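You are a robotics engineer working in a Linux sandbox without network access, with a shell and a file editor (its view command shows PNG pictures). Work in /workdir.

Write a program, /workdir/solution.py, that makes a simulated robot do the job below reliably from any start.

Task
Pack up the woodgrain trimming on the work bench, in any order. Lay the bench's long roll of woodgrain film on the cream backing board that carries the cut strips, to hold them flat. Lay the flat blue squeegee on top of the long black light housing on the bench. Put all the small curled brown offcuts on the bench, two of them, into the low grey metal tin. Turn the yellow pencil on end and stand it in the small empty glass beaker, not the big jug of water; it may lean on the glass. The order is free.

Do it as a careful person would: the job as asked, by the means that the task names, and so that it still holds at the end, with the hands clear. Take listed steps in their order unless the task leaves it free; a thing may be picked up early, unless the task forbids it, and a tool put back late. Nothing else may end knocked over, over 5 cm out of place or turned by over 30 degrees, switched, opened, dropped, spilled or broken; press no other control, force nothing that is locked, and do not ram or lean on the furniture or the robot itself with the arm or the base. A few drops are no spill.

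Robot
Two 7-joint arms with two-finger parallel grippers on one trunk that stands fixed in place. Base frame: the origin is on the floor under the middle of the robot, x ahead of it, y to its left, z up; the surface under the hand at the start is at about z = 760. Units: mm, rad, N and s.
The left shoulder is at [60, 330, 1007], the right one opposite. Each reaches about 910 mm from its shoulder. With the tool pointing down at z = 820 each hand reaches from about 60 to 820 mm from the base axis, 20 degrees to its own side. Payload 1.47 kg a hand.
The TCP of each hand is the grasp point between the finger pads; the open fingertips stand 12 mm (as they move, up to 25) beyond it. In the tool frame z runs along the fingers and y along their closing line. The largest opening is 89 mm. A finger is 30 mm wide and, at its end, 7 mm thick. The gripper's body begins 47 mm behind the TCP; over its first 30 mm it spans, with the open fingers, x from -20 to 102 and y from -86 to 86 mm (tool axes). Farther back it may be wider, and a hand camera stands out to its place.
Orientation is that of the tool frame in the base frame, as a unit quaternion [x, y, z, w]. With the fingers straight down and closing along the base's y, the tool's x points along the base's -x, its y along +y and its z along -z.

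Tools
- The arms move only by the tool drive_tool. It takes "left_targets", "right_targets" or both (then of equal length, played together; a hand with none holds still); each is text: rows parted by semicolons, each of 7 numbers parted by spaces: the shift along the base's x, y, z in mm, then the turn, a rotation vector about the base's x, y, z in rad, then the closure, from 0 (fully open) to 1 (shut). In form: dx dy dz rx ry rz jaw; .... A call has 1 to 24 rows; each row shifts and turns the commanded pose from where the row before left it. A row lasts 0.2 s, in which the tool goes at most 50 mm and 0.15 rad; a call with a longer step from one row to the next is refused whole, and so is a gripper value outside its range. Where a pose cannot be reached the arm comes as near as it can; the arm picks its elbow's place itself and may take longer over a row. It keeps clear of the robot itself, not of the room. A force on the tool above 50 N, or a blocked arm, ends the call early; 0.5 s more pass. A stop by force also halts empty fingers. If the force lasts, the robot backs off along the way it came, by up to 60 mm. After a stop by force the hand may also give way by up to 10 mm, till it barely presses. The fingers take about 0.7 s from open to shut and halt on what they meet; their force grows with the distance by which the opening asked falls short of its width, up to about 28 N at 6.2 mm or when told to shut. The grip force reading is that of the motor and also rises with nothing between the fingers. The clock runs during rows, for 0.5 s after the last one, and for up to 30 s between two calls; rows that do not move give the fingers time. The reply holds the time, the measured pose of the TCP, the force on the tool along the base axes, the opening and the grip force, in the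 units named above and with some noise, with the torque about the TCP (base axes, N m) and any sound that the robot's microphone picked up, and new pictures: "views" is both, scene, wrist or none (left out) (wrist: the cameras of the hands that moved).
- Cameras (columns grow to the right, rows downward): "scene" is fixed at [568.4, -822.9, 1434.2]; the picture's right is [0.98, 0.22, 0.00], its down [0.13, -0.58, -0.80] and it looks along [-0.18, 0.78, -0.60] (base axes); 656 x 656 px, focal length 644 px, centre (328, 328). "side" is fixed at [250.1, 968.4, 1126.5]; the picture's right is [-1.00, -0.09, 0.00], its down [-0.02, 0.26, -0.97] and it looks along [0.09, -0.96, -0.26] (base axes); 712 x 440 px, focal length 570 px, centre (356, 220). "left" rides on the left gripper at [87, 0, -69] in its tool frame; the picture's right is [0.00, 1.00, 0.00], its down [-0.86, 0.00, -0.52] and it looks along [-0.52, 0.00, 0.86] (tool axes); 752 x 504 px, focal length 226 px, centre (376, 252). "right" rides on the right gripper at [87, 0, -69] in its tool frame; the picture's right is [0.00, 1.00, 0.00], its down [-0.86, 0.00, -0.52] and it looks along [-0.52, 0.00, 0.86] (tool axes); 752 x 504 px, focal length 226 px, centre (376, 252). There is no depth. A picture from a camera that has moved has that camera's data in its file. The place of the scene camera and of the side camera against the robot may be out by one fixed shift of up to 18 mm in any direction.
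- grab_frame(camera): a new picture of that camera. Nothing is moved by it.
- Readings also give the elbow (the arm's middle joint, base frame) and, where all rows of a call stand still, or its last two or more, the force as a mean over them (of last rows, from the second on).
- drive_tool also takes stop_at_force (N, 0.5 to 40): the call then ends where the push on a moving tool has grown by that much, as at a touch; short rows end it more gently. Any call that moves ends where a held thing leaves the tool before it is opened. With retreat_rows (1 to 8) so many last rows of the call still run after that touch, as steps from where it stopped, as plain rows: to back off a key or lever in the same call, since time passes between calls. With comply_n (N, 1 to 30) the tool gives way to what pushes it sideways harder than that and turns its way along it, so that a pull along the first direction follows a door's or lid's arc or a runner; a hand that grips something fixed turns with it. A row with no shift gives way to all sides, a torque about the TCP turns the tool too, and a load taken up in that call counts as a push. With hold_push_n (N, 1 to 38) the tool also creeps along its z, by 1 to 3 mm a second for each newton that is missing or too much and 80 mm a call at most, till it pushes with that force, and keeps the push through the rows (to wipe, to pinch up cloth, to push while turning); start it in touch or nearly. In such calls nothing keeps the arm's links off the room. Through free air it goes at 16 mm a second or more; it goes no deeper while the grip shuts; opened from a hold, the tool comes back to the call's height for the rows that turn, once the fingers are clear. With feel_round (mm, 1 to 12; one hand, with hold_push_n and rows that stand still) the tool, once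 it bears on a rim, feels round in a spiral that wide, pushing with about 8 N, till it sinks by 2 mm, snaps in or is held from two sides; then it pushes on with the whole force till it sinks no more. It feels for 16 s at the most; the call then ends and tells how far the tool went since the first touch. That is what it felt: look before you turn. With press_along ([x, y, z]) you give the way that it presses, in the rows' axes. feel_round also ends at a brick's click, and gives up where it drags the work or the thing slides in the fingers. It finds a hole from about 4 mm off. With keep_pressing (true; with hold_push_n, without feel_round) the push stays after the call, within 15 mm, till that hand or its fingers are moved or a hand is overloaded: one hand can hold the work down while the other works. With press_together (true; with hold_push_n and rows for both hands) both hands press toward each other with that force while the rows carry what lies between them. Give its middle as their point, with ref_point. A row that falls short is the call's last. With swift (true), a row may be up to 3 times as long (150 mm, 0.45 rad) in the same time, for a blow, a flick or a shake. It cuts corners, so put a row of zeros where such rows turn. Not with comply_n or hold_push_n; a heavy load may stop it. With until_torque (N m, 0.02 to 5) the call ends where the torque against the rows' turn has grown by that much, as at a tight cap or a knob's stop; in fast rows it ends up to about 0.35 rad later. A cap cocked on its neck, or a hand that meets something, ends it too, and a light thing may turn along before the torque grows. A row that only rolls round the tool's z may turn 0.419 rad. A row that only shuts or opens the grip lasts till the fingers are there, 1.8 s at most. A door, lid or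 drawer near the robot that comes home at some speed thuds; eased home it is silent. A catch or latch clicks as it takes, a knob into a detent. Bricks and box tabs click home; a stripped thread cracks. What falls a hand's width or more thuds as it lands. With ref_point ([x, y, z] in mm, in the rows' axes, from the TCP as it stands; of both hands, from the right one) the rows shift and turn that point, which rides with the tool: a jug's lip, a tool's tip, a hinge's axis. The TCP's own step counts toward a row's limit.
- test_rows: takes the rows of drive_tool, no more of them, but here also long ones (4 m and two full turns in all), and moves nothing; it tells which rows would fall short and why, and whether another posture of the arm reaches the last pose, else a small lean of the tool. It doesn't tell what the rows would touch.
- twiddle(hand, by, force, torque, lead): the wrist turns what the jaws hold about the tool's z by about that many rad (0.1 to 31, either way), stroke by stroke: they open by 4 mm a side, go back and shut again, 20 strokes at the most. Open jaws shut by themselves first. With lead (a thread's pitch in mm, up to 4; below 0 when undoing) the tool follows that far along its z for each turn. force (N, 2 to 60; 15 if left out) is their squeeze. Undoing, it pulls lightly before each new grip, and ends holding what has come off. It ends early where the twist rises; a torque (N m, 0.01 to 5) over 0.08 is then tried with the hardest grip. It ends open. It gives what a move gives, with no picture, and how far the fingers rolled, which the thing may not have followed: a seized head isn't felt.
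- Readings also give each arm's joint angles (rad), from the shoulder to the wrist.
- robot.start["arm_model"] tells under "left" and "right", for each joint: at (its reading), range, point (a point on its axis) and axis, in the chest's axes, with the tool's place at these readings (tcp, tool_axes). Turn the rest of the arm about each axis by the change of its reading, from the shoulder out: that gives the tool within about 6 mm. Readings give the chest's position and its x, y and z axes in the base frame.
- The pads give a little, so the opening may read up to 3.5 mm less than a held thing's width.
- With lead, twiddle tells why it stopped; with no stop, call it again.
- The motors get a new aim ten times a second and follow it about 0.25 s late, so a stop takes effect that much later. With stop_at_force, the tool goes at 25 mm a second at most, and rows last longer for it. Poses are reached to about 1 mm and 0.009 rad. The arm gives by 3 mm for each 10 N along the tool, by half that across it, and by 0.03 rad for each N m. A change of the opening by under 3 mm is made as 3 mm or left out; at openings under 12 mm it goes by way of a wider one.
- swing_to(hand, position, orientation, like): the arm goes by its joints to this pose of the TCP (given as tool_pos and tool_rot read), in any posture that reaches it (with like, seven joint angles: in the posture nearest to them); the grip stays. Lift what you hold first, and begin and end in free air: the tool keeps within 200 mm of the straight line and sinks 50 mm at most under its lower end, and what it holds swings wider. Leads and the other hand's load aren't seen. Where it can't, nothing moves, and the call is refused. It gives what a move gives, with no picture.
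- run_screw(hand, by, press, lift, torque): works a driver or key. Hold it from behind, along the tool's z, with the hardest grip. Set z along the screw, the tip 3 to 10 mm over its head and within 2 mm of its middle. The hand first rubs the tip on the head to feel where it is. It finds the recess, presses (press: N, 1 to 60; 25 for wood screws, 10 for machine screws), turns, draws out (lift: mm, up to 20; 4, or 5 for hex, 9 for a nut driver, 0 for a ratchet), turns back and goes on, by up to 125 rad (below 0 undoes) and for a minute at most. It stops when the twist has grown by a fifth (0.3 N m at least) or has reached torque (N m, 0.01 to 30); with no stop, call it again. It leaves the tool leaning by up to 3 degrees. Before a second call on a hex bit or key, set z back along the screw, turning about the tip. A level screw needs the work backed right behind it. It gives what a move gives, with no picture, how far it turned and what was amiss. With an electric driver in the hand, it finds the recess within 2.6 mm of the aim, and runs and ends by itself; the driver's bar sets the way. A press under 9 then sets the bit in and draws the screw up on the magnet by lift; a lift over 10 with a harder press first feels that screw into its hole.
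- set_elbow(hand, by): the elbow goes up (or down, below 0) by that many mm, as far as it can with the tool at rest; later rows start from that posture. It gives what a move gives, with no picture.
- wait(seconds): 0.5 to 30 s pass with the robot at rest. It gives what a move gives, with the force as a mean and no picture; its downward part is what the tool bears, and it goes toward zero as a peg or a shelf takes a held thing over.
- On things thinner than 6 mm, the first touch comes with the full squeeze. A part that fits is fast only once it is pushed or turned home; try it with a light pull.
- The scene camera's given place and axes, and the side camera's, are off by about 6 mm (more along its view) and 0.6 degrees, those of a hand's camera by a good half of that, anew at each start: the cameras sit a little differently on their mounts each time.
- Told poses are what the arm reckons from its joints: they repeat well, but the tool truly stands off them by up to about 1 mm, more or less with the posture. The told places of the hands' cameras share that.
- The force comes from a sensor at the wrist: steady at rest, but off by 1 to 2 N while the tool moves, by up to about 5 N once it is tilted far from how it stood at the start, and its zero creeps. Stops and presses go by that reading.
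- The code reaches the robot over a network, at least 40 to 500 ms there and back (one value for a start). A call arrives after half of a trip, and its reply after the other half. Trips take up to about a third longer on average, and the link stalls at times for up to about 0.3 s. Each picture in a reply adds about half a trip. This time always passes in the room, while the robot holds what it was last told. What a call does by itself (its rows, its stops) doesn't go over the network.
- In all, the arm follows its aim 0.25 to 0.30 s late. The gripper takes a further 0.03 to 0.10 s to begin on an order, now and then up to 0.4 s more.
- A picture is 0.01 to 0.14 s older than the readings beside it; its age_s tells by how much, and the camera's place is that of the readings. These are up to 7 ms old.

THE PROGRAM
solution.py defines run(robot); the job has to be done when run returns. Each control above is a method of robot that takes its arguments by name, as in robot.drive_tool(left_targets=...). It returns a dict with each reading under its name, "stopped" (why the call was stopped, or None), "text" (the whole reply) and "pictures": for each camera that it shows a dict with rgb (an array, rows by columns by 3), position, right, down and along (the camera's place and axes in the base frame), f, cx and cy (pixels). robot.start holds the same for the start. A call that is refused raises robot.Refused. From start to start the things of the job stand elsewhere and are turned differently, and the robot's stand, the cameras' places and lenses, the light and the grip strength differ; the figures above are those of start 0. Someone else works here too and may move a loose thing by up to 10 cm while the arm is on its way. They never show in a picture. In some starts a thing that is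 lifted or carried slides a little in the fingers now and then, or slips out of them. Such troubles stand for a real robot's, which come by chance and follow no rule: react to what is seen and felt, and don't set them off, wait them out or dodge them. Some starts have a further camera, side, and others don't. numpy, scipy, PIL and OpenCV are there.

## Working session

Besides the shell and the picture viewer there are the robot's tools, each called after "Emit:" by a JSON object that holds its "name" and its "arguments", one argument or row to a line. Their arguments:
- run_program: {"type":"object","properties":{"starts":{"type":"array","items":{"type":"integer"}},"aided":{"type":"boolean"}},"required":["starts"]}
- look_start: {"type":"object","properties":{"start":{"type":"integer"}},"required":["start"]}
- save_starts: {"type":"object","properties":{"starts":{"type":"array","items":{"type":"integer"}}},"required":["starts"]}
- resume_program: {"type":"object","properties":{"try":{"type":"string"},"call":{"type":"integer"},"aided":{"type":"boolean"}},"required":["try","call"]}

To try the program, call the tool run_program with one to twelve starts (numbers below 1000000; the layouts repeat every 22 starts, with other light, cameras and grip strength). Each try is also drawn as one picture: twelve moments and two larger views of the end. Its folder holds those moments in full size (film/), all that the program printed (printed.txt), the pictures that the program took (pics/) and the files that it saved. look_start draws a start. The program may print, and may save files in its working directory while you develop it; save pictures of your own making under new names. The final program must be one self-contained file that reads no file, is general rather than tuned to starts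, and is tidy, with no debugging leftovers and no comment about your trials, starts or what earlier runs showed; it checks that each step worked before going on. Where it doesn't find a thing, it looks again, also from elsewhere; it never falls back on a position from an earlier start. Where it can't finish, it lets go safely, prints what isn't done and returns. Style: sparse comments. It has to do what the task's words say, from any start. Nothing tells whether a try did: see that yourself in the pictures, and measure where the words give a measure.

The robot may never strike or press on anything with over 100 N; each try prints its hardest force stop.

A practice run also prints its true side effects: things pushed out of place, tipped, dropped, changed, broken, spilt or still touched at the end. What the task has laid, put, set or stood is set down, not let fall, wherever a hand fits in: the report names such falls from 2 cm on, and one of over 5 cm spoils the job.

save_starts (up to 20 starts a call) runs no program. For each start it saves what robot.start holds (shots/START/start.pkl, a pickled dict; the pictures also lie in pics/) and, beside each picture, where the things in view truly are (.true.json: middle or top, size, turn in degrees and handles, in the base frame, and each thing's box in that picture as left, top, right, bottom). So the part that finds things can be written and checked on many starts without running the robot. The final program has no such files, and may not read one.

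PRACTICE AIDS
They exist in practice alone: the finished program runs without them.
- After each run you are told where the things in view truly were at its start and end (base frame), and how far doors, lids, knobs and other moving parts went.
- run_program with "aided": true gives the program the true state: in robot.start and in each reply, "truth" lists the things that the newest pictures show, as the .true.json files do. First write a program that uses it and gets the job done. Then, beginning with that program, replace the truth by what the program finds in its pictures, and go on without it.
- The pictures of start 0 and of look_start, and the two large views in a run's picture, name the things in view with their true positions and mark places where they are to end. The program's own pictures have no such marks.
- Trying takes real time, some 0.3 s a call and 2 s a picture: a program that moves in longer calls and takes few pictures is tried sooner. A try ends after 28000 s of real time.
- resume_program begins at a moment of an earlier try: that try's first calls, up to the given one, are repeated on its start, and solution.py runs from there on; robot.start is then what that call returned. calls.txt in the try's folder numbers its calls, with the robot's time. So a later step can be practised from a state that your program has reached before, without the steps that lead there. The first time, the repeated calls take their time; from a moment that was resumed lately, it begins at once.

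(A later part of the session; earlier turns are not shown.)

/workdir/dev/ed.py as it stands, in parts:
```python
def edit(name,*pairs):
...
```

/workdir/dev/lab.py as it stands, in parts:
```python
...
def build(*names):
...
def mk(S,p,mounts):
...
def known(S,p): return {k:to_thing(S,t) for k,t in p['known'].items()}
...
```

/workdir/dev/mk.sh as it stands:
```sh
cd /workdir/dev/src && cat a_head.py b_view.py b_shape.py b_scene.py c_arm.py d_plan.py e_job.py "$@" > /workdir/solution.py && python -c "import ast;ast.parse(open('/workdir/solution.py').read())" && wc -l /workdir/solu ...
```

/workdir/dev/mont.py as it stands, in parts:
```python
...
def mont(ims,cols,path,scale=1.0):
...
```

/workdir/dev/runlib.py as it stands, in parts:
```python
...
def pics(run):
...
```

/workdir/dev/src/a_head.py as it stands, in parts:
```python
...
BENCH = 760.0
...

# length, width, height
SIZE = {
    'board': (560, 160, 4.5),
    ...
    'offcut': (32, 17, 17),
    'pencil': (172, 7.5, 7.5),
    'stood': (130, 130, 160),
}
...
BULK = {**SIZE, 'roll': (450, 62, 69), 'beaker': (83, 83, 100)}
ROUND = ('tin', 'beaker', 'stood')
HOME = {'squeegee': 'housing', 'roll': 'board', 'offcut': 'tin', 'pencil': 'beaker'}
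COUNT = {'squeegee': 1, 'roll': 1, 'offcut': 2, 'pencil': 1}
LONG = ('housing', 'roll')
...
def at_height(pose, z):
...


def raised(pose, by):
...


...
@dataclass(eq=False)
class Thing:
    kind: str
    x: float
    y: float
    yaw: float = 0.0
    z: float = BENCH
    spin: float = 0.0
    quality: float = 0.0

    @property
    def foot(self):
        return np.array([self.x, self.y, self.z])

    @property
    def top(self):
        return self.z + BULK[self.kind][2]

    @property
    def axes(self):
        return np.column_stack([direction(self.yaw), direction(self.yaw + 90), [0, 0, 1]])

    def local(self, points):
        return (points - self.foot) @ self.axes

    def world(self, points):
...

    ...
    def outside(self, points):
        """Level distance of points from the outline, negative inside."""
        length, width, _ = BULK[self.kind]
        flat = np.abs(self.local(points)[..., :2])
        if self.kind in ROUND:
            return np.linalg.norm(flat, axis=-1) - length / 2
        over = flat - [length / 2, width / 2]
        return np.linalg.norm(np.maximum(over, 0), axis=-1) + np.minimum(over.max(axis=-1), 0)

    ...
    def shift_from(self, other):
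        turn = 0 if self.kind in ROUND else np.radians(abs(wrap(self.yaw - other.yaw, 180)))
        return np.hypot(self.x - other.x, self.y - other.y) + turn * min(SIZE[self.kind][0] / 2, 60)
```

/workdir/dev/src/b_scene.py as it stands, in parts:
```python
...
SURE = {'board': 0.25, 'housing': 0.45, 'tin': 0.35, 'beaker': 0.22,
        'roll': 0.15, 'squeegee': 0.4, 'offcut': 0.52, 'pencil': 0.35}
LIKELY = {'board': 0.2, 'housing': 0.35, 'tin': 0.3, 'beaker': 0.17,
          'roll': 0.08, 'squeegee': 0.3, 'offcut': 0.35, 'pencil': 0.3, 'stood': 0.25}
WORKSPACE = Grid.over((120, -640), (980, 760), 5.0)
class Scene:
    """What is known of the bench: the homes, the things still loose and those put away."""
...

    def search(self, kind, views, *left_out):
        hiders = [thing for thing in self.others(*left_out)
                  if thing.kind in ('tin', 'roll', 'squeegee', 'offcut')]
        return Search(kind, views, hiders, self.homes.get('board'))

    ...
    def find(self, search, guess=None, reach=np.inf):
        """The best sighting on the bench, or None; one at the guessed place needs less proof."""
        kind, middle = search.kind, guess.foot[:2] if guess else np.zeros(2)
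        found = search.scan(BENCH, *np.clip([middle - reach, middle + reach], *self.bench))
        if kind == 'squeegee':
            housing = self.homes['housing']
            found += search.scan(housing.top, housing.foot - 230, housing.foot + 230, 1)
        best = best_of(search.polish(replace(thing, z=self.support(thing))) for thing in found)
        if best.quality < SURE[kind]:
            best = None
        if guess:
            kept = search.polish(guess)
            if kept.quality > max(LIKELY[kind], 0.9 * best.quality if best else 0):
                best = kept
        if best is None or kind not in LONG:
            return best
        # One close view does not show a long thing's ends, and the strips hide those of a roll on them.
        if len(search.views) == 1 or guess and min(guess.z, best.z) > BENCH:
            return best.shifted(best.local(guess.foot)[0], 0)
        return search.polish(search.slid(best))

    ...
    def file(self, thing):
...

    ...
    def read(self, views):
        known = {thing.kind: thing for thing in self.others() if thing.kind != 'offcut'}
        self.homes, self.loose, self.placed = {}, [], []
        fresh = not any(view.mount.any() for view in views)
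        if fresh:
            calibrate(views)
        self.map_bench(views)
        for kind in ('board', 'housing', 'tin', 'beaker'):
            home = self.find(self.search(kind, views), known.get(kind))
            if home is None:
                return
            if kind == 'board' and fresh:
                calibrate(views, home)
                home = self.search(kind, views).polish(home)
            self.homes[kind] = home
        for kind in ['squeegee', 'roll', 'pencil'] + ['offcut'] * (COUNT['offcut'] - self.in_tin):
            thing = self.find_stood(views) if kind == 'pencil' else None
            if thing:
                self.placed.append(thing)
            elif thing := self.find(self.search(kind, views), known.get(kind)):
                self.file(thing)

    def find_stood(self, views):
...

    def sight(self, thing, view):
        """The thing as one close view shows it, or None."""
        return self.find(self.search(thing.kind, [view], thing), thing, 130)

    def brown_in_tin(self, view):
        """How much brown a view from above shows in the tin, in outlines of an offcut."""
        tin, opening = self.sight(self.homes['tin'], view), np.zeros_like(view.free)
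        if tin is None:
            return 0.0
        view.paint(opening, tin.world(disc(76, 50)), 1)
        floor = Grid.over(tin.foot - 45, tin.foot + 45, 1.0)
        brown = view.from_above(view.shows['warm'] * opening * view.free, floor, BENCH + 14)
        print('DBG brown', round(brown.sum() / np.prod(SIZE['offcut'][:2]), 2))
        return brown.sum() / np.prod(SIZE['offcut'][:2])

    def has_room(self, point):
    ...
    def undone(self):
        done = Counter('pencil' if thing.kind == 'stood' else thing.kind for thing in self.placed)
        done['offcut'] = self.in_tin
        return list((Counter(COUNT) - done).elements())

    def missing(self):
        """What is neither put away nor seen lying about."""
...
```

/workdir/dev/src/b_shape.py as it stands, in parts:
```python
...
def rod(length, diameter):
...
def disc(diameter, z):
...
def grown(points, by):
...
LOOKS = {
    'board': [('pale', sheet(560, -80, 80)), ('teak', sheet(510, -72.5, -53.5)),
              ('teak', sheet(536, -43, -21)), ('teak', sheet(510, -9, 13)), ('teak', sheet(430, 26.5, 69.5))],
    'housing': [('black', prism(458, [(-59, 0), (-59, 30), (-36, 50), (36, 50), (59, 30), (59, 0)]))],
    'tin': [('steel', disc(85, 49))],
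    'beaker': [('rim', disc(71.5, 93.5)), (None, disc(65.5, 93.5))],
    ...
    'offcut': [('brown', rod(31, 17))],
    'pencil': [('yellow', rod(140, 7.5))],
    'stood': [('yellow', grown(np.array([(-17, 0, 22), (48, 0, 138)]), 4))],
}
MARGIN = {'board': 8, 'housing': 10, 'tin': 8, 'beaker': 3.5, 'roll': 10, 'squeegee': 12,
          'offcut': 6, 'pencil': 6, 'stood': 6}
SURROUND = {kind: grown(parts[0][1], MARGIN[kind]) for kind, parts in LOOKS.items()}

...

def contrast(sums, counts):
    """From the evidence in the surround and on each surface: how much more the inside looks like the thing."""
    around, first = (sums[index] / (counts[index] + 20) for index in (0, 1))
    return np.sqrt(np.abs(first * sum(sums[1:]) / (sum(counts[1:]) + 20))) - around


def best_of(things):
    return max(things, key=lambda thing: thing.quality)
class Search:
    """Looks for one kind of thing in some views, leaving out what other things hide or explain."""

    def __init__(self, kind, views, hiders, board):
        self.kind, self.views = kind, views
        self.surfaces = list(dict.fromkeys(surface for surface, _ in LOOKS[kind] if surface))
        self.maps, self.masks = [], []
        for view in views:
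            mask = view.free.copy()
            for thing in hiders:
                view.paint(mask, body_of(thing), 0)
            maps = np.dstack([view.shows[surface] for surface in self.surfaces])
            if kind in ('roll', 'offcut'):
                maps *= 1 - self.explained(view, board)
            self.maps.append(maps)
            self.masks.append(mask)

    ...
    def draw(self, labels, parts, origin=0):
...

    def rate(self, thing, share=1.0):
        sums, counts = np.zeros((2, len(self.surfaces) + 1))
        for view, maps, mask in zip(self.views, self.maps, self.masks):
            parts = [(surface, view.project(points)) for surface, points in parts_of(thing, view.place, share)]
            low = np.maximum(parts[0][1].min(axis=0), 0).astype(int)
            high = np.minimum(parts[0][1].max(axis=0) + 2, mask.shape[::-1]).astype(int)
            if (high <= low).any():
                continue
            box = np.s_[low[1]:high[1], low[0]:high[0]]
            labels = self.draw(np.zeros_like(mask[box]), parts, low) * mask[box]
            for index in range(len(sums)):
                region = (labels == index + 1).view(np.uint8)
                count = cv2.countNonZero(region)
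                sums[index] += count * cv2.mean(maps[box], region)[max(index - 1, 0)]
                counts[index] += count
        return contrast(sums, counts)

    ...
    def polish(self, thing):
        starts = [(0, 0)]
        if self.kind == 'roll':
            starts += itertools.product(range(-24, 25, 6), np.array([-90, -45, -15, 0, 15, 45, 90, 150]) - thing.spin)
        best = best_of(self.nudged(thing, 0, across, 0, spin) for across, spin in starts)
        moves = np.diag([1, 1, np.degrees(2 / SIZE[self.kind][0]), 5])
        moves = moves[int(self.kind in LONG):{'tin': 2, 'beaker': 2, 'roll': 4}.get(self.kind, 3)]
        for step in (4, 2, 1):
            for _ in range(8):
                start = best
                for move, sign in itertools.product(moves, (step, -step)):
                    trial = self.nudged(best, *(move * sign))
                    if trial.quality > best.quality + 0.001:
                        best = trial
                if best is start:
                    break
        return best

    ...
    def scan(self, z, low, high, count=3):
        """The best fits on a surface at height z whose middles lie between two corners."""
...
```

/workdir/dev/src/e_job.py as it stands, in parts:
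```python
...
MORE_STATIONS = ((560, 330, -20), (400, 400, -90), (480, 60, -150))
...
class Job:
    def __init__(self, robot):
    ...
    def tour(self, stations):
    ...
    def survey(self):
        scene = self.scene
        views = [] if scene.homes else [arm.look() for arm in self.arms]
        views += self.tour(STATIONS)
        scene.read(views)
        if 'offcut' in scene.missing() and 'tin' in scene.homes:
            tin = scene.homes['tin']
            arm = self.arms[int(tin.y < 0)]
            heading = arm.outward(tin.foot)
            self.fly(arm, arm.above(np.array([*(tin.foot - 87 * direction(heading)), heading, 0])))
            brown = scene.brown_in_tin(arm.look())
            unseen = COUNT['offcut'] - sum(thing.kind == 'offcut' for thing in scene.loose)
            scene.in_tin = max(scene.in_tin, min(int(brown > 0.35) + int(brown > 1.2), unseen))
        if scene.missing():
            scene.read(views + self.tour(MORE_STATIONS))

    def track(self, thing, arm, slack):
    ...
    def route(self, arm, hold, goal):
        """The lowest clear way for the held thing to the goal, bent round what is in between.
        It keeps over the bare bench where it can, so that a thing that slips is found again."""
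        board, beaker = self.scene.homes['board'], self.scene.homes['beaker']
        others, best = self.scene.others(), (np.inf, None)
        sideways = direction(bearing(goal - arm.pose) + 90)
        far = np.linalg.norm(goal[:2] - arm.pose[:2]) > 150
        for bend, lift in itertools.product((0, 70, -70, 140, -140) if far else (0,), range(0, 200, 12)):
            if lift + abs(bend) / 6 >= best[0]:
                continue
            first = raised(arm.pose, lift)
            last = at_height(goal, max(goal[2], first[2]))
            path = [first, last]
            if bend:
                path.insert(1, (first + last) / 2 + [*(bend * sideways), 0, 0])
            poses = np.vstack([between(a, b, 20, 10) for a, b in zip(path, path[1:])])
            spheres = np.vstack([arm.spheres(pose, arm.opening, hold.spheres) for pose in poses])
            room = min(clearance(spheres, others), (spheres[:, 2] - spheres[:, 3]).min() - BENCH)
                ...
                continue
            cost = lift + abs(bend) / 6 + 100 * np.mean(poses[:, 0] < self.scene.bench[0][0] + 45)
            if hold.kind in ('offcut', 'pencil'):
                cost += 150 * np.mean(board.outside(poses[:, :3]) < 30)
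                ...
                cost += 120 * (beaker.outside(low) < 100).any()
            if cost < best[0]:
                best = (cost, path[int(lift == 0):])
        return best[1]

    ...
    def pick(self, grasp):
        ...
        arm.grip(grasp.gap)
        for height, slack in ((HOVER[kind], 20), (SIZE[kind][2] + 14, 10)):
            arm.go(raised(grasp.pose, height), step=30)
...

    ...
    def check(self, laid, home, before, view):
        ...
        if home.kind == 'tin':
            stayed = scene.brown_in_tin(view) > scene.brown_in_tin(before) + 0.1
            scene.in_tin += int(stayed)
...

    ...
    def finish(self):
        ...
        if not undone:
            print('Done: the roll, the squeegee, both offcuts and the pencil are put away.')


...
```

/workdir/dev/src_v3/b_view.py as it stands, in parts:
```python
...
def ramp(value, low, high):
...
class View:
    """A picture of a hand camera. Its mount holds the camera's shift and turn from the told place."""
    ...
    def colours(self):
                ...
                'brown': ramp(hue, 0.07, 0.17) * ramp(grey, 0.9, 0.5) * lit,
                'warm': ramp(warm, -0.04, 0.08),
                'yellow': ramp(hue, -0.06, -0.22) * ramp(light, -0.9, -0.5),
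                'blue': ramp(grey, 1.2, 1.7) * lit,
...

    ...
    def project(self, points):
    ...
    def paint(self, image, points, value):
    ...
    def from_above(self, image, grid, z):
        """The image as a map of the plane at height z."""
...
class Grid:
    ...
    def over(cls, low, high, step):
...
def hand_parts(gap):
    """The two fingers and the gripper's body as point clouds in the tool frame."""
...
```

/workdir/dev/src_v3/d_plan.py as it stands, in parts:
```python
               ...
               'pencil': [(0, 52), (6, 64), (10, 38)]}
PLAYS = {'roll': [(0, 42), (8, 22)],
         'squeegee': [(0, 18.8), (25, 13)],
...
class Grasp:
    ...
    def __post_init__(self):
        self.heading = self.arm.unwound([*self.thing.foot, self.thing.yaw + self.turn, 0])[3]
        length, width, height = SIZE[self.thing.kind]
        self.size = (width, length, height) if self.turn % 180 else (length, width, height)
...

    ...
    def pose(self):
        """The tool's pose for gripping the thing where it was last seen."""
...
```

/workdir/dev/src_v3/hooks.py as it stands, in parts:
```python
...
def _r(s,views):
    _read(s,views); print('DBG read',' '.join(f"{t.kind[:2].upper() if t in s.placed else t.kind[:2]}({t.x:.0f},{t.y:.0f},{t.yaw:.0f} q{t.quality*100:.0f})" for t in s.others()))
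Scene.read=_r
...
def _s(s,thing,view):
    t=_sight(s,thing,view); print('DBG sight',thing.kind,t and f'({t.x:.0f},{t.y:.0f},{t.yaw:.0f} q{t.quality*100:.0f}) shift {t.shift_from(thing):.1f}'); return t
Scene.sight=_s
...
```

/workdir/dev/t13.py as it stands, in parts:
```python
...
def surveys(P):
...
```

View /workdir/dev/m0.jpg

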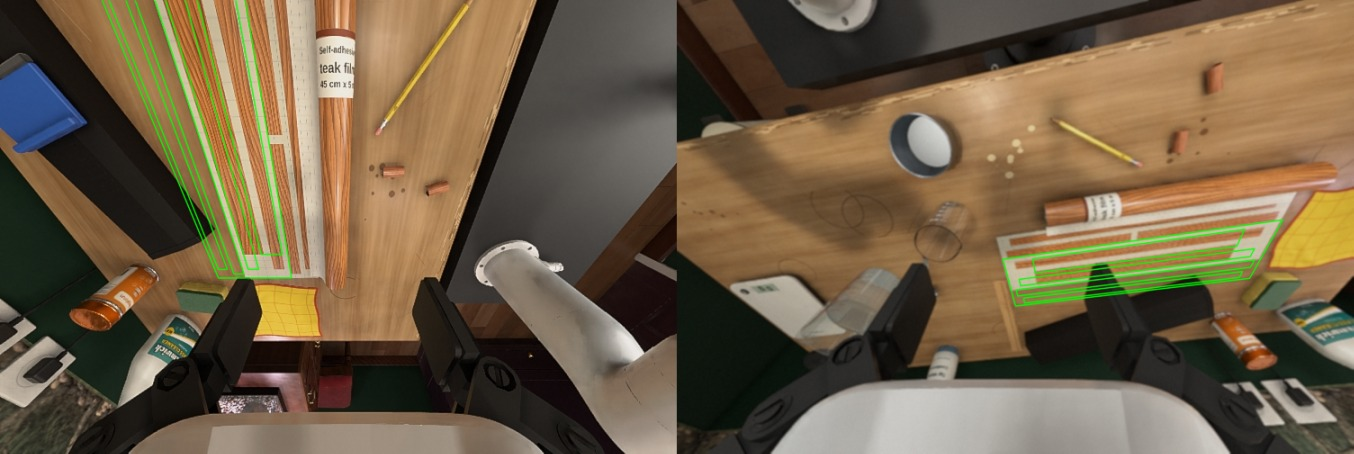

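```bash
cd /workdir/runs; for s in 39 40 41 42 43 44 45 46 47 48 60 81; do echo "$s: $(grep -E '^# DBG (brown|torque|height|stood|sight beaker)' 015_start$s/trace.txt | sed -E 's/# DBG //; s/height //; s/brown /b/; s/sight beaker \([-0-9,]+ (q[0-9]+)\) shift/B\1/; s/squeegee/sq/; s/offcut/of/; s/torque /T/' | tr '\n' ';')"; done; F='s/ F\[.*q\[[^]]*\]//'; grep -B7 -A4 "did not arrive" 015_start40/trace.txt | sed 's/ F\[.*T\[[^]]*\]//' | cut -c1-170; echo; grep -B7 -A7 "did not arrive" 015_start47/trace.txt | sed "$F" | cut -c1-170;  echo; grep -B2 -A5 "slipped" 015_start46/trace.txt | sed "$F" | cut -c1-170
```

```text
39: sq 3.8;T3.8 0.0;roll 4.0;of 10.4;b0.89;b0.0;of 16.7;b0.98;b0.95;b0.86;Bq55 0.0;pencil 6.3;Bq44 1.4;stood 0.87;b0.85;
40: sq 2.9;of -0.0;b0.72;b0.0;of 17.2;b1.78;b0.83;Bq54 2.2;pencil 6.5;Bq52 1.4;stood 0.89;
41: sq -1.0;T3.9 -0.0;roll 0.6;of 0.6;b0.81;b0.0;of 17.2;b0.92;b0.89;b0.92;Bq57 0.0;pencil 2.9;Bq38 2.1;stood 0.84;b0.93;
42: sq -0.6;T3.7 -0.01;roll 1.0;of 0.1;b0.97;b0.0;of 15.6;b1.82;b0.92;Bq62 0.0;pencil 2.0;Bq61 1.0;stood 0.85;
43: sq 3.0;T4.0 0.04;roll 2.6;of -0.6;b0.77;b0.0;of 17.8;b1.99;b0.81;Bq57 2.2;pencil 10.8;Bq41 1.0;stood 0.84;
44: sq -0.4;T3.7 0.03;roll 1.0;of 0.8;b0.85;b0.0;of 16.0;b1.37;b0.91;Bq46 1.0;pencil 1.9;Bq51 2.0;stood 0.82;
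45: sq -0.9;of 1.2;b0.8;b0.0;of 17.5;b1.53;b0.75;Bq59 1.0;pencil 4.8;Bq52 1.4;stood 0.84;
46: sq -0.7;T4.0 0.07;roll 1.0;of -0.8;b0.84;b0.0;b0.88;Bq52 1.4;pencil 1.1;Bq47 1.0;stood 0.76;b0.88;
47: sq -0.6;T4.1 -0.05;roll 5.6;of 0.6;b0.81;b0.0;of 23.5;b2.52;b0.78;Bq43 1.4;pencil 3.5;Bq43 1.0;stood 0.82;
48: sq -1.0;T3.8 -0.07;roll 0.9;of 0.8;b0.71;b0.0;of 17.0;b0.74;b0.69;b0.7;Bq54 0.0;pencil 2.4;Bq41 0.0;stood 0.89;b0.7;
60: sq -0.4;T3.5 0.02;roll -0.2;of 0.2;b0.87;b0.0;of 16.6;b0.95;b0.94;b0.88;Bq63 1.0;pencil 7.4;Bq51 1.0;stood 0.85;b0.88;
81: sq -2.3;T4.1 0.02;roll 2.9;of 0.4;b0.75;b0.0;of 23.6;b1.79;b0.86;Bq60 1.4;pencil 1.0;Bq55 1.0;stood 0.8;
301 594.7 wait 
302 596.1 drive_tool right [249.8, -4.2, 789.2] h73 t32 o33.6 q[-1.7, -0.2, 2.5, 2.9, -0.8, -0.5, 0.3]
303 596.9 drive_tool right [250.0, -4.6, 789.3] h73 t32 o7.6 q[-1.7, -0.2, 2.4, 2.9, -0.8, -0.5, 0.3]
304 598.2 drive_tool right [251.0, -4.5, 811.1] h73 t32 o7.6 q[-1.7, -0.0, 2.4, 2.9, -0.9, -0.4, 0.4]
305 598.2 test_rows right every row is in reach
306 600.3 drive_tool right [250.6, -4.5, 931.9] h73 t32 o7.6 q[-2.1, 0.2, 2.9, 2.4, -2.7, -0.5, 2.4]
307 602.5 drive_tool right [316.9, -131.3, 965.8] h80 t4 o7.6 q[-2.1, 0.0, 2.7, 2.0, -3.1, -1.1, 2.3]
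# Trying again: the right arm did not arrive (None).
308 604.5 drive_tool right [249.5, -4.2, 965.5] h73 t32 o7.6 q[-1.9, 0.3, 2.8, 2.3, -2.9, -0.6, 2.6]
309 612.7 drive_tool right [249.4, -4.1, 789.3] h73 t32 o7.1 q[-0.6, 0.5, 1.3, 2.7, -2.3, 0.1, 1.5] STOP stopped in row 23 (right hand): the force on the tool changed by 
310 613.5 drive_tool right [250.3, -4.3, 789.3] h73 t32 o25.2 q[-0.6, 0.5, 1.3, 2.7, -2.3, 0.2, 1.5]
311 614.6 wait 

110 252.1 drive_tool right [312.8, 69.9, 806.9] h-26 t0 o44.2
111 253.5 wait 
112 256.0 drive_tool right [312.7, 71.5, 786.8] h-26 t-0 o44.2
113 257.2 drive_tool right [313.1, 71.1, 787.0] h-26 t-0 o16.6
114 259.6 drive_tool right [312.9, 71.3, 814.7] h-26 t-0 o16.3
115 259.6 test_rows right every row is in reach
116 262.5 drive_tool right [371.2, -78.0, 828.9] h-18 t-0 o15.7 STOP stopped in row 7 (right hand): the held thing left the tool; the commanded pose is now the measured o
# Trying again: the right arm did not arrive (stopped in row 7 (right hand): the held thing left the tool; the commanded pose is now the measured one).
117 264.9 drive_tool right [313.2, 71.0, 828.5] h-26 t0 o16.3
118 268.7 drive_tool right [312.9, 70.7, 786.7] h-25 t-0 o16.3
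119 270.5 drive_tool right [312.9, 70.8, 786.9] h-25 t-0 o24.3
120 272.0 wait 
121 274.1 drive_tool right [313.1, 71.0, 856.7] h-25 t-0 o24.3
122 275.5 drive_tool right [312.5, 70.9, 899.5] h-25 t-0 o24.3
123 277.4 drive_tool right [313.4, 70.9, 1021.0] h-25 t-0 o24.3

111 180.5 test_rows right every row is in reach
112 183.4 drive_tool right [355.8, 1.9, 830.0] h30 t0 o14.4 STOP stopped in row 12 (right hand): the held thing left the tool; the commanded pose is now the measured one
# Trying again: the offcut slipped out of the fingers.
113 186.2 drive_tool right [284.1, 261.5, 830.1] h33 t0 o14.4
114 189.8 drive_tool right [281.2, 261.1, 786.2] h33 t-0 o14.4
115 190.7 drive_tool right [281.2, 261.1, 786.2] h33 t-0 o24.4
116 191.7 wait 
117 193.4 drive_tool right [281.3, 261.5, 856.3] h33 t-0 o24.4
```

```bash
cd /workdir/runs; for s in 40 43 47; do echo "== $s"; python - <<EOF
import re
L=open('015_start$s/trace.txt').read().split('\n')
for i,l in enumerate(L):
    if 'Trying again' in l and ('offcut slipped' in l or 'held thing left' in l):
        pre=[x for x in L[:i] if 'drive_tool' in x][-3:]
        post=[x for x in L[i:] if 'drive_tool' in x][:3]
        for x in pre+['--']+post: print('  ',re.sub(r' F\[.*?q\[[^]]*\]','',x)[:95])
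        nxt=[x for x in L[i:] if 'DBG read' in x][0]; print('  ',re.findall(r'of\([^)]*\)',nxt))
EOF
done; cd ../dev; python - <<'EOF'
from lab import *
S=build('a_head.py','b_view.py','b_shape.py','b_scene.py')
ims=[]
for r,pt in (('15_46',(294,270,776)),('14_31',(330,327,768))):
    P=pics(r); mounts={'left':np.zeros(6),'right':np.zeros(6)}
    idx=[i for i in range(12,len(P)) if abs(P[i]['pos'][2]-1040)<3][:6]
    for i in idx:
        v=mk(S,P[i],mounts); c=v.project(np.array(pt,float)).astype(int)
        if 30<c[0]<722 and 30<c[1]<474:
            ims.append(cv2.resize(v.picture['rgb'][c[1]-30:c[1]+30,c[0]-30:c[0]+30],None,fx=4,fy=4,interpolation=cv2.INTER_CUBIC))
mont(ims,5,'m0.jpg',1.0)
EOF
```

```text
== 40
   239 499.5 drive_tool right [349.6, 259.2, 787.1] h158 t0 o16.4
   240 500.9 drive_tool right [349.5, 259.7, 815.0] h158 t0 o16.4
   242 503.9 drive_tool right [329.4, -32.3, 837.6] h139 t-0 o14.5 STOP stopped in row 13 (right h
   --
   243 508.0 drive_tool right [329.4, -32.8, 786.9] h139 t-0 o14.5
   244 508.8 drive_tool right [329.4, -32.9, 786.9] h139 t-0 o24.4
   246 511.5 drive_tool right [329.5, -32.0, 857.0] h139 t-0 o24.4
   ['of(334,-39,139 q58)']
== 43
   113 193.3 drive_tool right [361.3, 119.4, 815.1] h34 t-0 o16.3
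   115 194.9 drive_tool right [361.0, 119.7, 899.7] h34 t-0 o16.3
   116 198.6 drive_tool right [396.5, -260.9, 899.0] h36 t0 o14.4 STOP stopped in row 17 (right ha
   --
   117 203.2 drive_tool right [361.4, 118.9, 898.4] h34 t-0 o14.4
   118 208.7 drive_tool right [361.3, 118.9, 786.2] h34 t-0 o14.4 STOP stopped in row 23 (right ha
   119 209.7 drive_tool right [361.3, 118.9, 786.2] h34 t-0 o24.5
   ['of(394,256,-7 q76)', 'of(331,-200,158 q58)']
== 47
   113 257.2 drive_tool right [313.1, 71.1, 787.0] h-26 t-0 o16.6
   114 259.6 drive_tool right [312.9, 71.3, 814.7] h-26 t-0 o16.3
   116 262.5 drive_tool right [371.2, -78.0, 828.9] h-18 t-0 o15.7 STOP stopped in row 7 (right ha
   --
   117 264.9 drive_tool right [313.2, 71.0, 828.5] h-26 t0 o16.3
   118 268.7 drive_tool right [312.9, 70.7, 786.7] h-25 t-0 o16.3
   119 270.5 drive_tool right [312.9, 70.8, 786.9] h-25 t-0 o24.3
   ['of(303,73,161 q76)', 'of(258,109,38 q73)']
   190 413.4 drive_tool right [258.5, 108.4, 814.4] h-142 t0 o16.3
   192 415.1 drive_tool right [258.4, 108.1, 826.1] h-142 t0 o16.3
   193 419.2 drive_tool right [325.8, -143.8, 840.5] h155 t0 o7.7 STOP stopped in row 16 (right ha
   --
   194 423.9 drive_tool right [325.5, -143.8, 786.6] h155 t-0 o13.4
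   195 425.6 drive_tool right [325.7, -143.8, 786.8] h155 t-0 o23.7
   197 429.1 drive_tool right [325.4, -144.1, 856.5] h155 t-0 o23.7
   ['of(444,-137,150 q73)']
```

View /workdir/dev/m0.jpg

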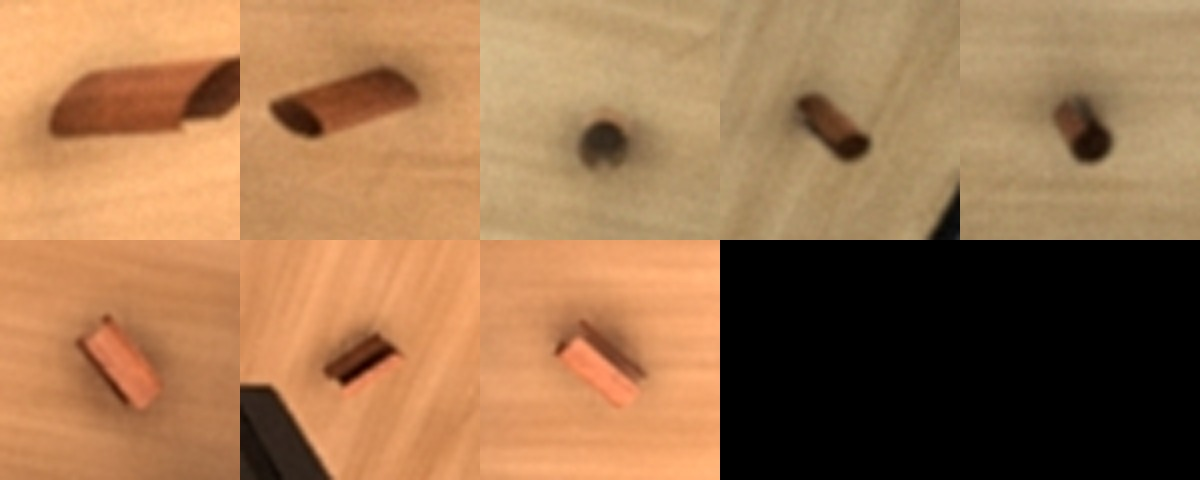

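```bash
cd /workdir/dev; cat > t16.py <<'EOF'
from lab import *
import re
S=build('a_head.py','b_view.py','b_shape.py','b_scene.py')
ims=[]
for r in sys.argv[1:]:
    P=pics(r); a,b=r.split('_'); T=open(f'/workdir/runs/{int(a):03d}_start{b}/trace.txt').read()
    x,y=map(float,re.search(r'ti\((-?\d+),(-?\d+)',T).groups()); bo=list(map(float,re.search(r'bo\((-?\d+),(-?\d+),(-?\d+)',T).groups()))
    mounts={'left':np.zeros(6),'right':np.zeros(6)}; sc=S.Scene(); sc.homes={'tin':S.Thing('tin',x,y),'board':S.Thing('board',*bo)}; sc.bench=(np.array([150,-600]),np.array([950,700]))
    L=T.split('\n'); line=r
    for i,l in enumerate(L):
        if l.startswith('# DBG height offcut'):
            pre=int([q for q in L[:i] if 'grab_frame' in q][-1].split('pic')[1]); post=int([q for q in L[i:] if 'grab_frame' in q][0].split('pic')[1])
            out=[]
            for k in (pre,post):
                p=P[k]; R=Rotation.from_quat(p['rot']).as_matrix()
                held=[np.array([(u,v,w) for u in(-18,18) for v in(-9,9) for w in (9,27)],float)] if k==pre else []
                v=S.View(p['pic'],mounts[p['cam']],[q@R.T+p['pos'] for q in S.hand_parts(p['opening'])+held])
                tin=sc.sight(sc.homes['tin'],v); op=np.zeros_like(v.free); v.paint(op,tin.world(S.disc(76,50)),1); op*=v.free
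                w=cv2.GaussianBlur(v.log[...,0]-v.log[...,1],(0,0),1.5); w=w-np.percentile(w[op>0],30)
                g=S.Grid.over(tin.foot-45,tin.foot+45,1.0)
                out.append([v.from_above(np.float32(S.ramp(w,lo,hi))*op,g,774).sum()/544 for lo,hi in ((.08,.14),(.12,.2))])
                if k==post and len(line)>12:
                    c=v.project(tin.foot+[0,0,30]).astype(int); box=np.s_[max(c[1]-90,0):c[1]+90,c[0]-90:c[0]+90]
                    ims.append(cv2.resize(np.vstack([v.picture['rgb'][box],np.uint8(np.dstack([255*S.ramp(w,.08,.14)*op]*3))[box]]),(150,300)))
            line+='  '+' / '.join(f'{u:.2f}>{w:.2f}' for u,w in zip(*out))
    print(line,flush=True)
mont(ims[:10],10,'m0.jpg',1.0)
EOF
python t16.py 15_39 15_41 15_48 15_60 14_28 14_31 15_44 14_35 14_29 15_42 15_43 15_45 15_47 15_81 14_26 14_27 14_30 14_32 14_33 14_34 14_36 14_38
```

```text
15_39  0.00>1.71 / 0.00>1.26  1.68>2.02 / 1.34>1.52
15_41  0.00>1.12 / 0.00>1.03  1.14>1.52 / 1.05>1.32
15_48  0.00>1.24 / 0.00>0.88  0.94>1.35 / 0.87>1.10
15_60  0.00>1.04 / 0.00>0.96  1.15>1.50 / 1.08>1.18
14_28  0.00>1.14 / 0.00>1.07  1.17>1.89 / 1.08>1.52
14_31  0.00>1.51 / 0.00>1.01  1.28>2.75 / 1.07>1.85
15_44  0.00>1.07 / 0.00>1.00  1.10>2.56 / 1.03>1.81
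14_35  0.00>1.08 / 0.00>1.02  1.08>3.07 / 1.02>2.89
14_29  0.00>1.17 / 0.00>1.11  1.01>2.64 / 0.94>1.71
15_42  0.00>2.18 / 0.00>1.77  1.60>3.04 / 1.37>2.34
15_43  0.00>1.16 / 0.00>1.07  1.10>3.37 / 1.03>3.02
15_45  0.00>1.11 / 0.00>1.03  1.06>2.14 / 1.00>1.96
15_47  0.06>1.08 / 0.03>0.99  1.03>3.88 / 0.94>3.26
15_81  0.00>1.10 / 0.00>1.01  1.02>3.00 / 0.96>2.49
14_26  0.00>1.23 / 0.00>1.03  1.11>3.47 / 1.05>3.15
14_27  0.00>1.91 / 0.00>1.39  1.86>4.01 / 1.43>2.66
14_30  0.00>1.09 / 0.00>1.01  1.21>3.23 / 1.13>2.84
14_32  0.00>1.12 / 0.00>1.05  1.06>3.56 / 0.99>2.68
14_33  0.00>1.09 / 0.00>1.03  1.14>3.68 / 1.07>3.16
14_34  0.00>1.04 / 0.00>0.92  1.12>2.29 / 1.03>2.08
14_36  0.00>1.08 / 0.00>1.02  1.03>2.13 / 0.97>1.87
14_38  0.00>1.91 / 0.00>1.39  1.47>3.59 / 1.11>2.81
```

View /workdir/dev/m0.jpg

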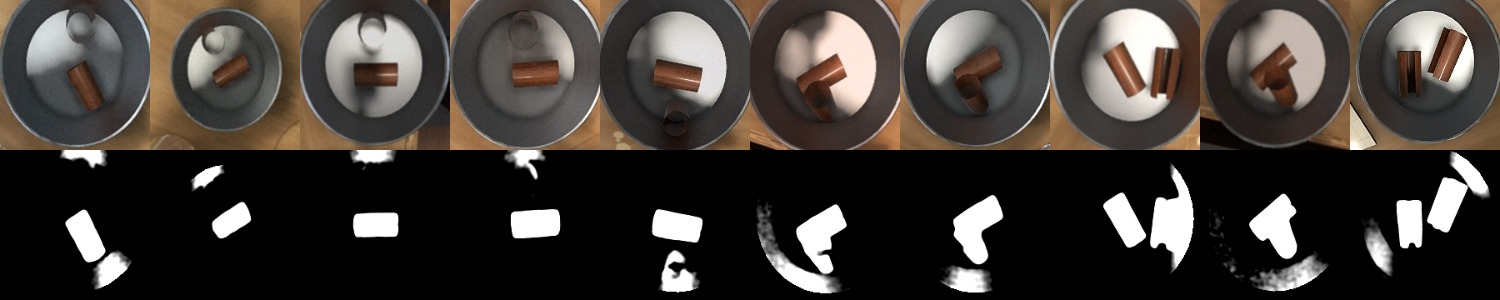

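```bash
cd /workdir/dev; rm -rf src_v4; cp -r src src_v4; cat > /tmp/e6.py <<'EOF'
import sys,re; sys.path.insert(0,'/workdir/dev')
from ed import edit
edit('a_head.py',
("# length, width, height\n","# Length, width and height of each shape; a stub is an offcut on its end, and stood is the pencil in the beaker.\n"),
("    'pencil': (172, 7.5, 7.5),\n","    'stub': (17, 17, 32),\n    'pencil': (172, 7.5, 7.5),\n"),
("ROUND = ('tin', 'beaker', 'stood')\n","KIND = {'stub': 'offcut', 'stood': 'pencil'}\nROUND = ('tin', 'beaker', 'stub', 'stood')\n"),
("class Thing:\n    kind: str","class Thing:\n    shape: str"),
("""    @property
    def foot(self):
        return np.array([self.x, self.y, self.z])
""","""    @property
    def kind(self):
        return KIND.get(self.shape, self.shape)

    @property
    def foot(self):
        return np.array([self.x, self.y, self.z])
"""),
("BULK[self.kind]","BULK[self.shape]"),("self.kind in ROUND","self.shape in ROUND"),("SIZE[self.kind]","SIZE[self.shape]"))
edit('b_view.py',("                'warm': ramp(warm, -0.04, 0.08),\n",""))
p='/workdir/dev/src/b_shape.py'; s=open(p).read()
s=s.replace('thing.kind','thing.shape').replace('self.kind','self.shape').replace('for kind, parts in LOOKS','for shape, parts in LOOKS').replace('{kind: grown(parts[0][1], MARGIN[kind])','{shape: grown(parts[0][1], MARGIN[shape])')
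s=s.replace('def __init__(self, kind, views','def __init__(self, shape, views').replace('self.views = kind, views','self.views = shape, views').replace('in LOOKS[kind] if','in LOOKS[shape] if').replace("if kind in ('roll', 'offcut'):","if shape in ('roll', 'offcut', 'stub'):").replace('one kind of thing','one shape')
open(p,'w').write(s)
edit('b_shape.py',
("    'pencil': [('yellow', rod(140, 7.5))],\n","    'stub': [('brown', np.vstack([disc(17, 0), disc(17, 31)]))],\n    'pencil': [('yellow', rod(140, 7.5))],\n"),
("'offcut': 6, 'pencil': 6,","'offcut': 6, 'stub': 6, 'pencil': 6,"),
("""def contrast(sums, counts):
    \"\"\"From the evidence in the surround and on each surface: how much more the inside looks like the thing.\"\"\"
    around, first = (sums[index] / (counts[index] + 20) for index in (0, 1))
    return np.sqrt(np.abs(first * sum(sums[1:]) / (sum(counts[1:]) + 20))) - around


""",""),
("""    def rate(self, thing, share=1.0):""","""    def contrast(self, sums, counts):
        \"\"\"From the evidence in the surround and on each surface: how much more the inside looks like the thing.\"\"\"
        around, first = (sums[index] / (counts[index] + 20) for index in (0, 1))
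        weight = 0.25 if self.shape == 'board' else 1  # the roll's pale flap may lie along the board
        return np.sqrt(np.abs(first * sum(sums[1:]) / (sum(counts[1:]) + 20))) - weight * around

    def rate(self, thing, share=1.0):"""),
("return contrast(sums","return self.contrast(sums"),
("{'tin': 2, 'beaker': 2, 'roll': 4}","{'tin': 2, 'beaker': 2, 'stub': 2, 'roll': 4}"))
edit('b_scene.py',
("'offcut': 0.52, 'pencil': 0.35}","'offcut': 0.4, 'stub': 0.35, 'pencil': 0.35}"),
("'offcut': 0.35, 'pencil': 0.3, 'stood'","'offcut': 0.3, 'stub': 0.15, 'pencil': 0.3, 'stood'"),
("    def search(self, kind, views, *left_out):","    def search(self, shape, views, *left_out):"),
("Search(kind, views, hiders","Search(shape, views, hiders"),
("kind, middle = search.kind,","shape, middle = search.shape,"),
("        if kind == 'squeegee':\n            housing","        if shape == 'squeegee':\n            housing"),
("SURE[kind]","SURE[shape]"),("LIKELY[kind]","LIKELY[shape]"),("or kind not in LONG","or shape not in LONG"),
("known = {thing.kind: thing for","known = {thing.shape: thing for"),
("""            thing = self.find_stood(views) if kind == 'pencil' else None
            if thing:
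                self.placed.append(thing)
            elif thing := self.find(self.search(kind, views), known.get(kind)):
                self.file(thing)
""","""            if kind == 'pencil' and (stood := self.find_stood(views)):
                self.placed.append(stood)
                continue
            shapes = ('offcut', 'stub') if kind == 'offcut' else (kind,)
            found = [self.find(self.search(shape, views), known.get(shape)) for shape in shapes]
            print('DBG shapes', [(t.shape, round(t.x), round(t.y), round(t.quality, 2)) for t in found if t and t.kind == 'offcut'])
            if any(found):
                self.file(best_of(filter(None, found)))
"""),
("self.search(thing.kind, [view], thing)","self.search(thing.shape, [view], thing)"),
("""        view.paint(opening, tin.world(disc(76, 50)), 1)
        floor = Grid.over(tin.foot - 45, tin.foot + 45, 1.0)
        brown = view.from_above(view.shows['warm'] * opening * view.free, floor, BENCH + 14)
""","""        view.paint(opening, tin.world(disc(76, 50)), 1)
        warm = cv2.GaussianBlur(view.log[..., 0] - view.log[..., 1], (0, 0), 1.5)
        warm -= np.percentile(warm[opening > 0], 30)
        floor = Grid.over(tin.foot - 45, tin.foot + 45, 1.0)
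        brown = view.from_above(ramp(warm, 0.08, 0.14) * opening * view.free, floor, BENCH + 14)
"""),
("Counter('pencil' if thing.kind == 'stood' else thing.kind for thing in self.placed)","Counter(thing.kind for thing in self.placed)"))
edit('d_plan.py',("'roll': [(0, 42), (8, 22)]","'roll': [(0, 42)]"),("SIZE[self.thing.kind]","SIZE[self.thing.shape]"))
edit('e_job.py',
("""        if 'offcut' in scene.missing() and 'tin' in scene.homes:""","""        if scene.missing():
            scene.read(views + self.tour(MORE_STATIONS))
        if 'offcut' in scene.missing() and 'tin' in scene.homes:"""),
("""int(brown > 0.35) + int(brown > 1.2), unseen))
        if scene.missing():
            scene.read(views + self.tour(MORE_STATIONS))
""","""int(brown > 0.4) + int(brown > 2), unseen))
"""),
("scene.brown_in_tin(before) + 0.1","scene.brown_in_tin(before) + 0.15"),
("SIZE[kind][2] + 14","grasp.size[2] + 14"),
("""        for bend, lift in itertools.product((0, 70, -70, 140, -140) if far else (0,), range(0, 200, 12)):
            if lift + abs(bend) / 6 >= best[0]:
                continue
            first = raised(arm.pose, lift)
            last = at_height(goal, max(goal[2], first[2]))
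""","""        bends = (0, 70, -70, 140, -140) if far else (0,)
        for lift, bend, at_once in itertools.product(range(0, 200, 12), bends, (0, 1)):
            cost = lift * (1 + at_once) / 2 + abs(bend) / 6
            if cost >= best[0]:
                continue
            first = raised(arm.pose, lift * at_once)
            last = at_height(goal, max(goal[2], arm.pose[2] + lift))
"""),
("""            cost = lift + abs(bend) / 6 + 100 * np.mean(poses[:, 0] < self.scene.bench[0][0] + 45)
""","""            cost += 100 * np.mean(ramp(poses[:, 0] - self.scene.bench[0][0], 160, 30))
"""),
("path[int(lift == 0):]","path[int(lift * at_once == 0):]"),
("It keeps over the bare bench where it can, so that a thing that slips is found again.","It keeps over bare bench and away from the edge, so that a thing that slips can be taken again."))
edit('hooks.py',("t.kind[:2].upper() if t in s.placed else t.kind[:2]","t.shape[:3].upper() if t in s.placed else t.shape[:2]"),("'DBG sight',thing.kind","'DBG sight',thing.shape"))
EOF
python /tmp/e6.py; sh mk.sh hooks.py; cat > t17.py <<'EOF'
import sys
args=sys.argv[1:]; sys.argv=sys.argv[:1]
exec(open('t13.py').read())
import builtins
for a in args:
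    r,ns=a.split(':'); P=pics(r); mounts={'left':np.zeros(6),'right':np.zeros(6)}; sc=S.Scene(); sc.set_down={'roll','squeegee'}
    SV=surveys(P); out=[]
    S.print=lambda *x: out.append(' '.join(f'{s[:2]}({x},{y} {q*100:.0f})' for s,x,y,q in x[1])) if x[1] else None
    for n in [0]+[int(k) for k in ns.split(',') if k]:
        idx=SV[n]; out.clear()
        sc.read([mk(S,P[i],mounts) for i in ([idx[0]-2,idx[0]-1] if n==0 else [])+idx]); b=sc.homes['board']
        print(r,n,f'bo({b.x:.0f},{b.y:.0f},{b.yaw:.0f} {b.quality*100:.0f})',' | '.join(out),flush=True)
EOF
(python t17.py 15_46:1 15_45:1,-1 14_31:1 15_40:2,-1 15_43:2 15_47:-1 15_39:-1 > /tmp/a.txt 2>&1 & python t17.py 15_41:-1 15_42:-1 15_44:-1 15_48:-1 15_60:-1 15_81:-1 12_24:1,-1 > /tmp/b.txt 2>&1; wait); cat /tmp/a.txt /tmp/b.txt
```

```text
1313 /workdir/solution.py
15_46 0 bo(551,70,270 79) of(371,382 77) st(373,375 46) | of(283,261 70)
15_46 1 bo(550,70,270 66) 
15_45 0 bo(549,70,270 81) of(339,117 76) st(346,117 42) | of(263,144 73) st(258,144 37)
15_45 1 bo(549,70,270 72) of(339,117 75) st(346,117 43) | of(263,145 71) st(258,142 36)
15_45 -1 bo(549,70,270 73) 
14_31 0 bo(549,70,270 81) of(364,441 78) st(371,436 40) | of(361,200 74) st(358,204 35)
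14_31 1 bo(549,70,270 71) of(361,200 66) st(332,329 36) | of(330,327 53) st(332,329 36)
15_40 0 bo(549,70,270 80) of(344,149 80) st(339,154 41) | of(355,256 78) st(348,258 35)
15_40 2 bo(549,70,270 71) of(343,149 78) st(341,152 40) | of(355,256 75)
15_40 -1 bo(549,70,270 72) 
15_43 0 bo(600,70,270 81) of(394,256 78) st(371,122 37) | of(366,119 78) st(363,115 37)
15_43 2 bo(600,70,270 68) of(394,256 76) st(336,-201 36) | of(331,-200 58) st(336,-201 36)
15_47 0 bo(549,70,270 85) of(315,70 80) st(321,70 39) | of(258,109 72)
15_47 -1 bo(549,70,270 65) 
15_39 0 bo(600,70,270 82) of(286,350 78) st(287,342 51) | of(373,123 76) st(370,118 38)
15_39 -1 bo(600,70,270 73) 
15_41 0 bo(551,21,270 82) of(332,-49 78) st(279,79 36) | of(274,79 74) st(279,79 36)
15_41 -1 bo(550,20,270 71) 
15_42 0 bo(551,70,270 83) of(403,444 79) st(398,440 38) | of(224,67 79) st(220,70 36)
15_42 -1 bo(551,70,270 67) 
15_44 0 bo(550,71,270 85) of(247,-60 75) st(252,76 37) | of(249,73 74) st(249,75 37)
15_44 -1 bo(551,71,270 73) 
15_48 0 bo(600,70,270 81) of(397,204 81) st(408,25 44) | of(407,22 76) st(408,25 44)
15_48 -1 bo(601,70,270 74) st(234,-121 40)
15_60 0 bo(550,70,270 85) of(261,453 76) st(263,447 52) | of(279,270 74) st(285,276 37)
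15_60 -1 bo(550,70,270 75) 
15_81 0 bo(601,70,270 83) of(324,477 80) st(330,474 45) | of(408,-12 74) st(409,-7 41)
15_81 -1 bo(601,70,270 70) 
12_24 0 bo(551,70,270 82) of(371,382 80) st(372,376 46) | of(284,262 74) st(289,265 35)
12_24 1 bo(551,70,270 83) of(370,383 77) st(374,376 45) | of(284,262 72) st(481,387 51)
12_24 -1 bo(550,70,270 74) 
```

```bash
cd /workdir/dev; cat > t18.py <<'EOF'
import sys
sys.argv=sys.argv[:1]
exec(open('t13.py').read())
S.print=lambda *a:None
P=pics('15_46'); mounts={'left':np.zeros(6),'right':np.zeros(6)}; sc=S.Scene(); sc.set_down={'roll','squeegee'}
SV=surveys(P); print(SV)
sc.read([mk(S,P[i],mounts) for i in [2,3]+SV[0]]); sc.in_tin=1
V=[mk(S,P[i],mounts) for i in SV[1]]; sc.read(V)
t=S.Thing('stub',294,270); se=sc.search('stub',V); print(se.polish(t)); print([ (round(c.x),round(c.y),round(se.polish(c).quality,2)) for c in se.scan(760,*sc.bench,count=6)])
print(sc.search('offcut',V).polish(S.Thing('offcut',294,270)))
ims=[]
for v in V:
    c=v.project(t.foot+[0,0,16]).astype(int)
    if 30<c[0]<722 and 30<c[1]<474:
        box=np.s_[c[1]-25:c[1]+25,c[0]-25:c[0]+25]; print(round(sc.search('stub',[v]).polish(t).quality,2),end=' ')
        ims.append(cv2.resize(np.vstack([draw(S,v,[t])[box],np.uint8(255*np.dstack([v.shows['brown'],v.shows['black'],v.shows['black']*0]))[box]]),None,fx=4,fy=4,interpolation=cv2.INTER_NEAREST))
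mont(ims,6,'m0.jpg',1.0)
EOF
python t18.py
```

```text
[[4, 5, 6, 7, 8, 9], [28, 29, 30, 31, 32, 33], [35, 36, 37, 38, 39, 40], [47, 48, 49, 50, 51, 52], [54, 55, 56, 57, 58, 59]]
Thing(shape='stub', x=np.float64(294.0), y=np.float64(268.0), yaw=np.float64(0.0), z=760.0, spin=np.float64(0.0), quality=np.float64(0.48067701385602096))
[(820, 320, np.float64(0.1)), (478, 564, np.float64(0.21)), (562, 286, np.float64(0.08)), (572, -638, np.float64(0.07)), (662, 552, np.float64(0.14)), (538, 570, np.float64(0.2))]
Thing(shape='offcut', x=np.float64(295.1670977413858), y=np.float64(277.3009673388617), yaw=np.float64(85.94366926962348), z=760.0, spin=np.float64(0.0), quality=np.float64(0.41532018941421084))
0.67 0.51 0.03 0.31 0.19 
```

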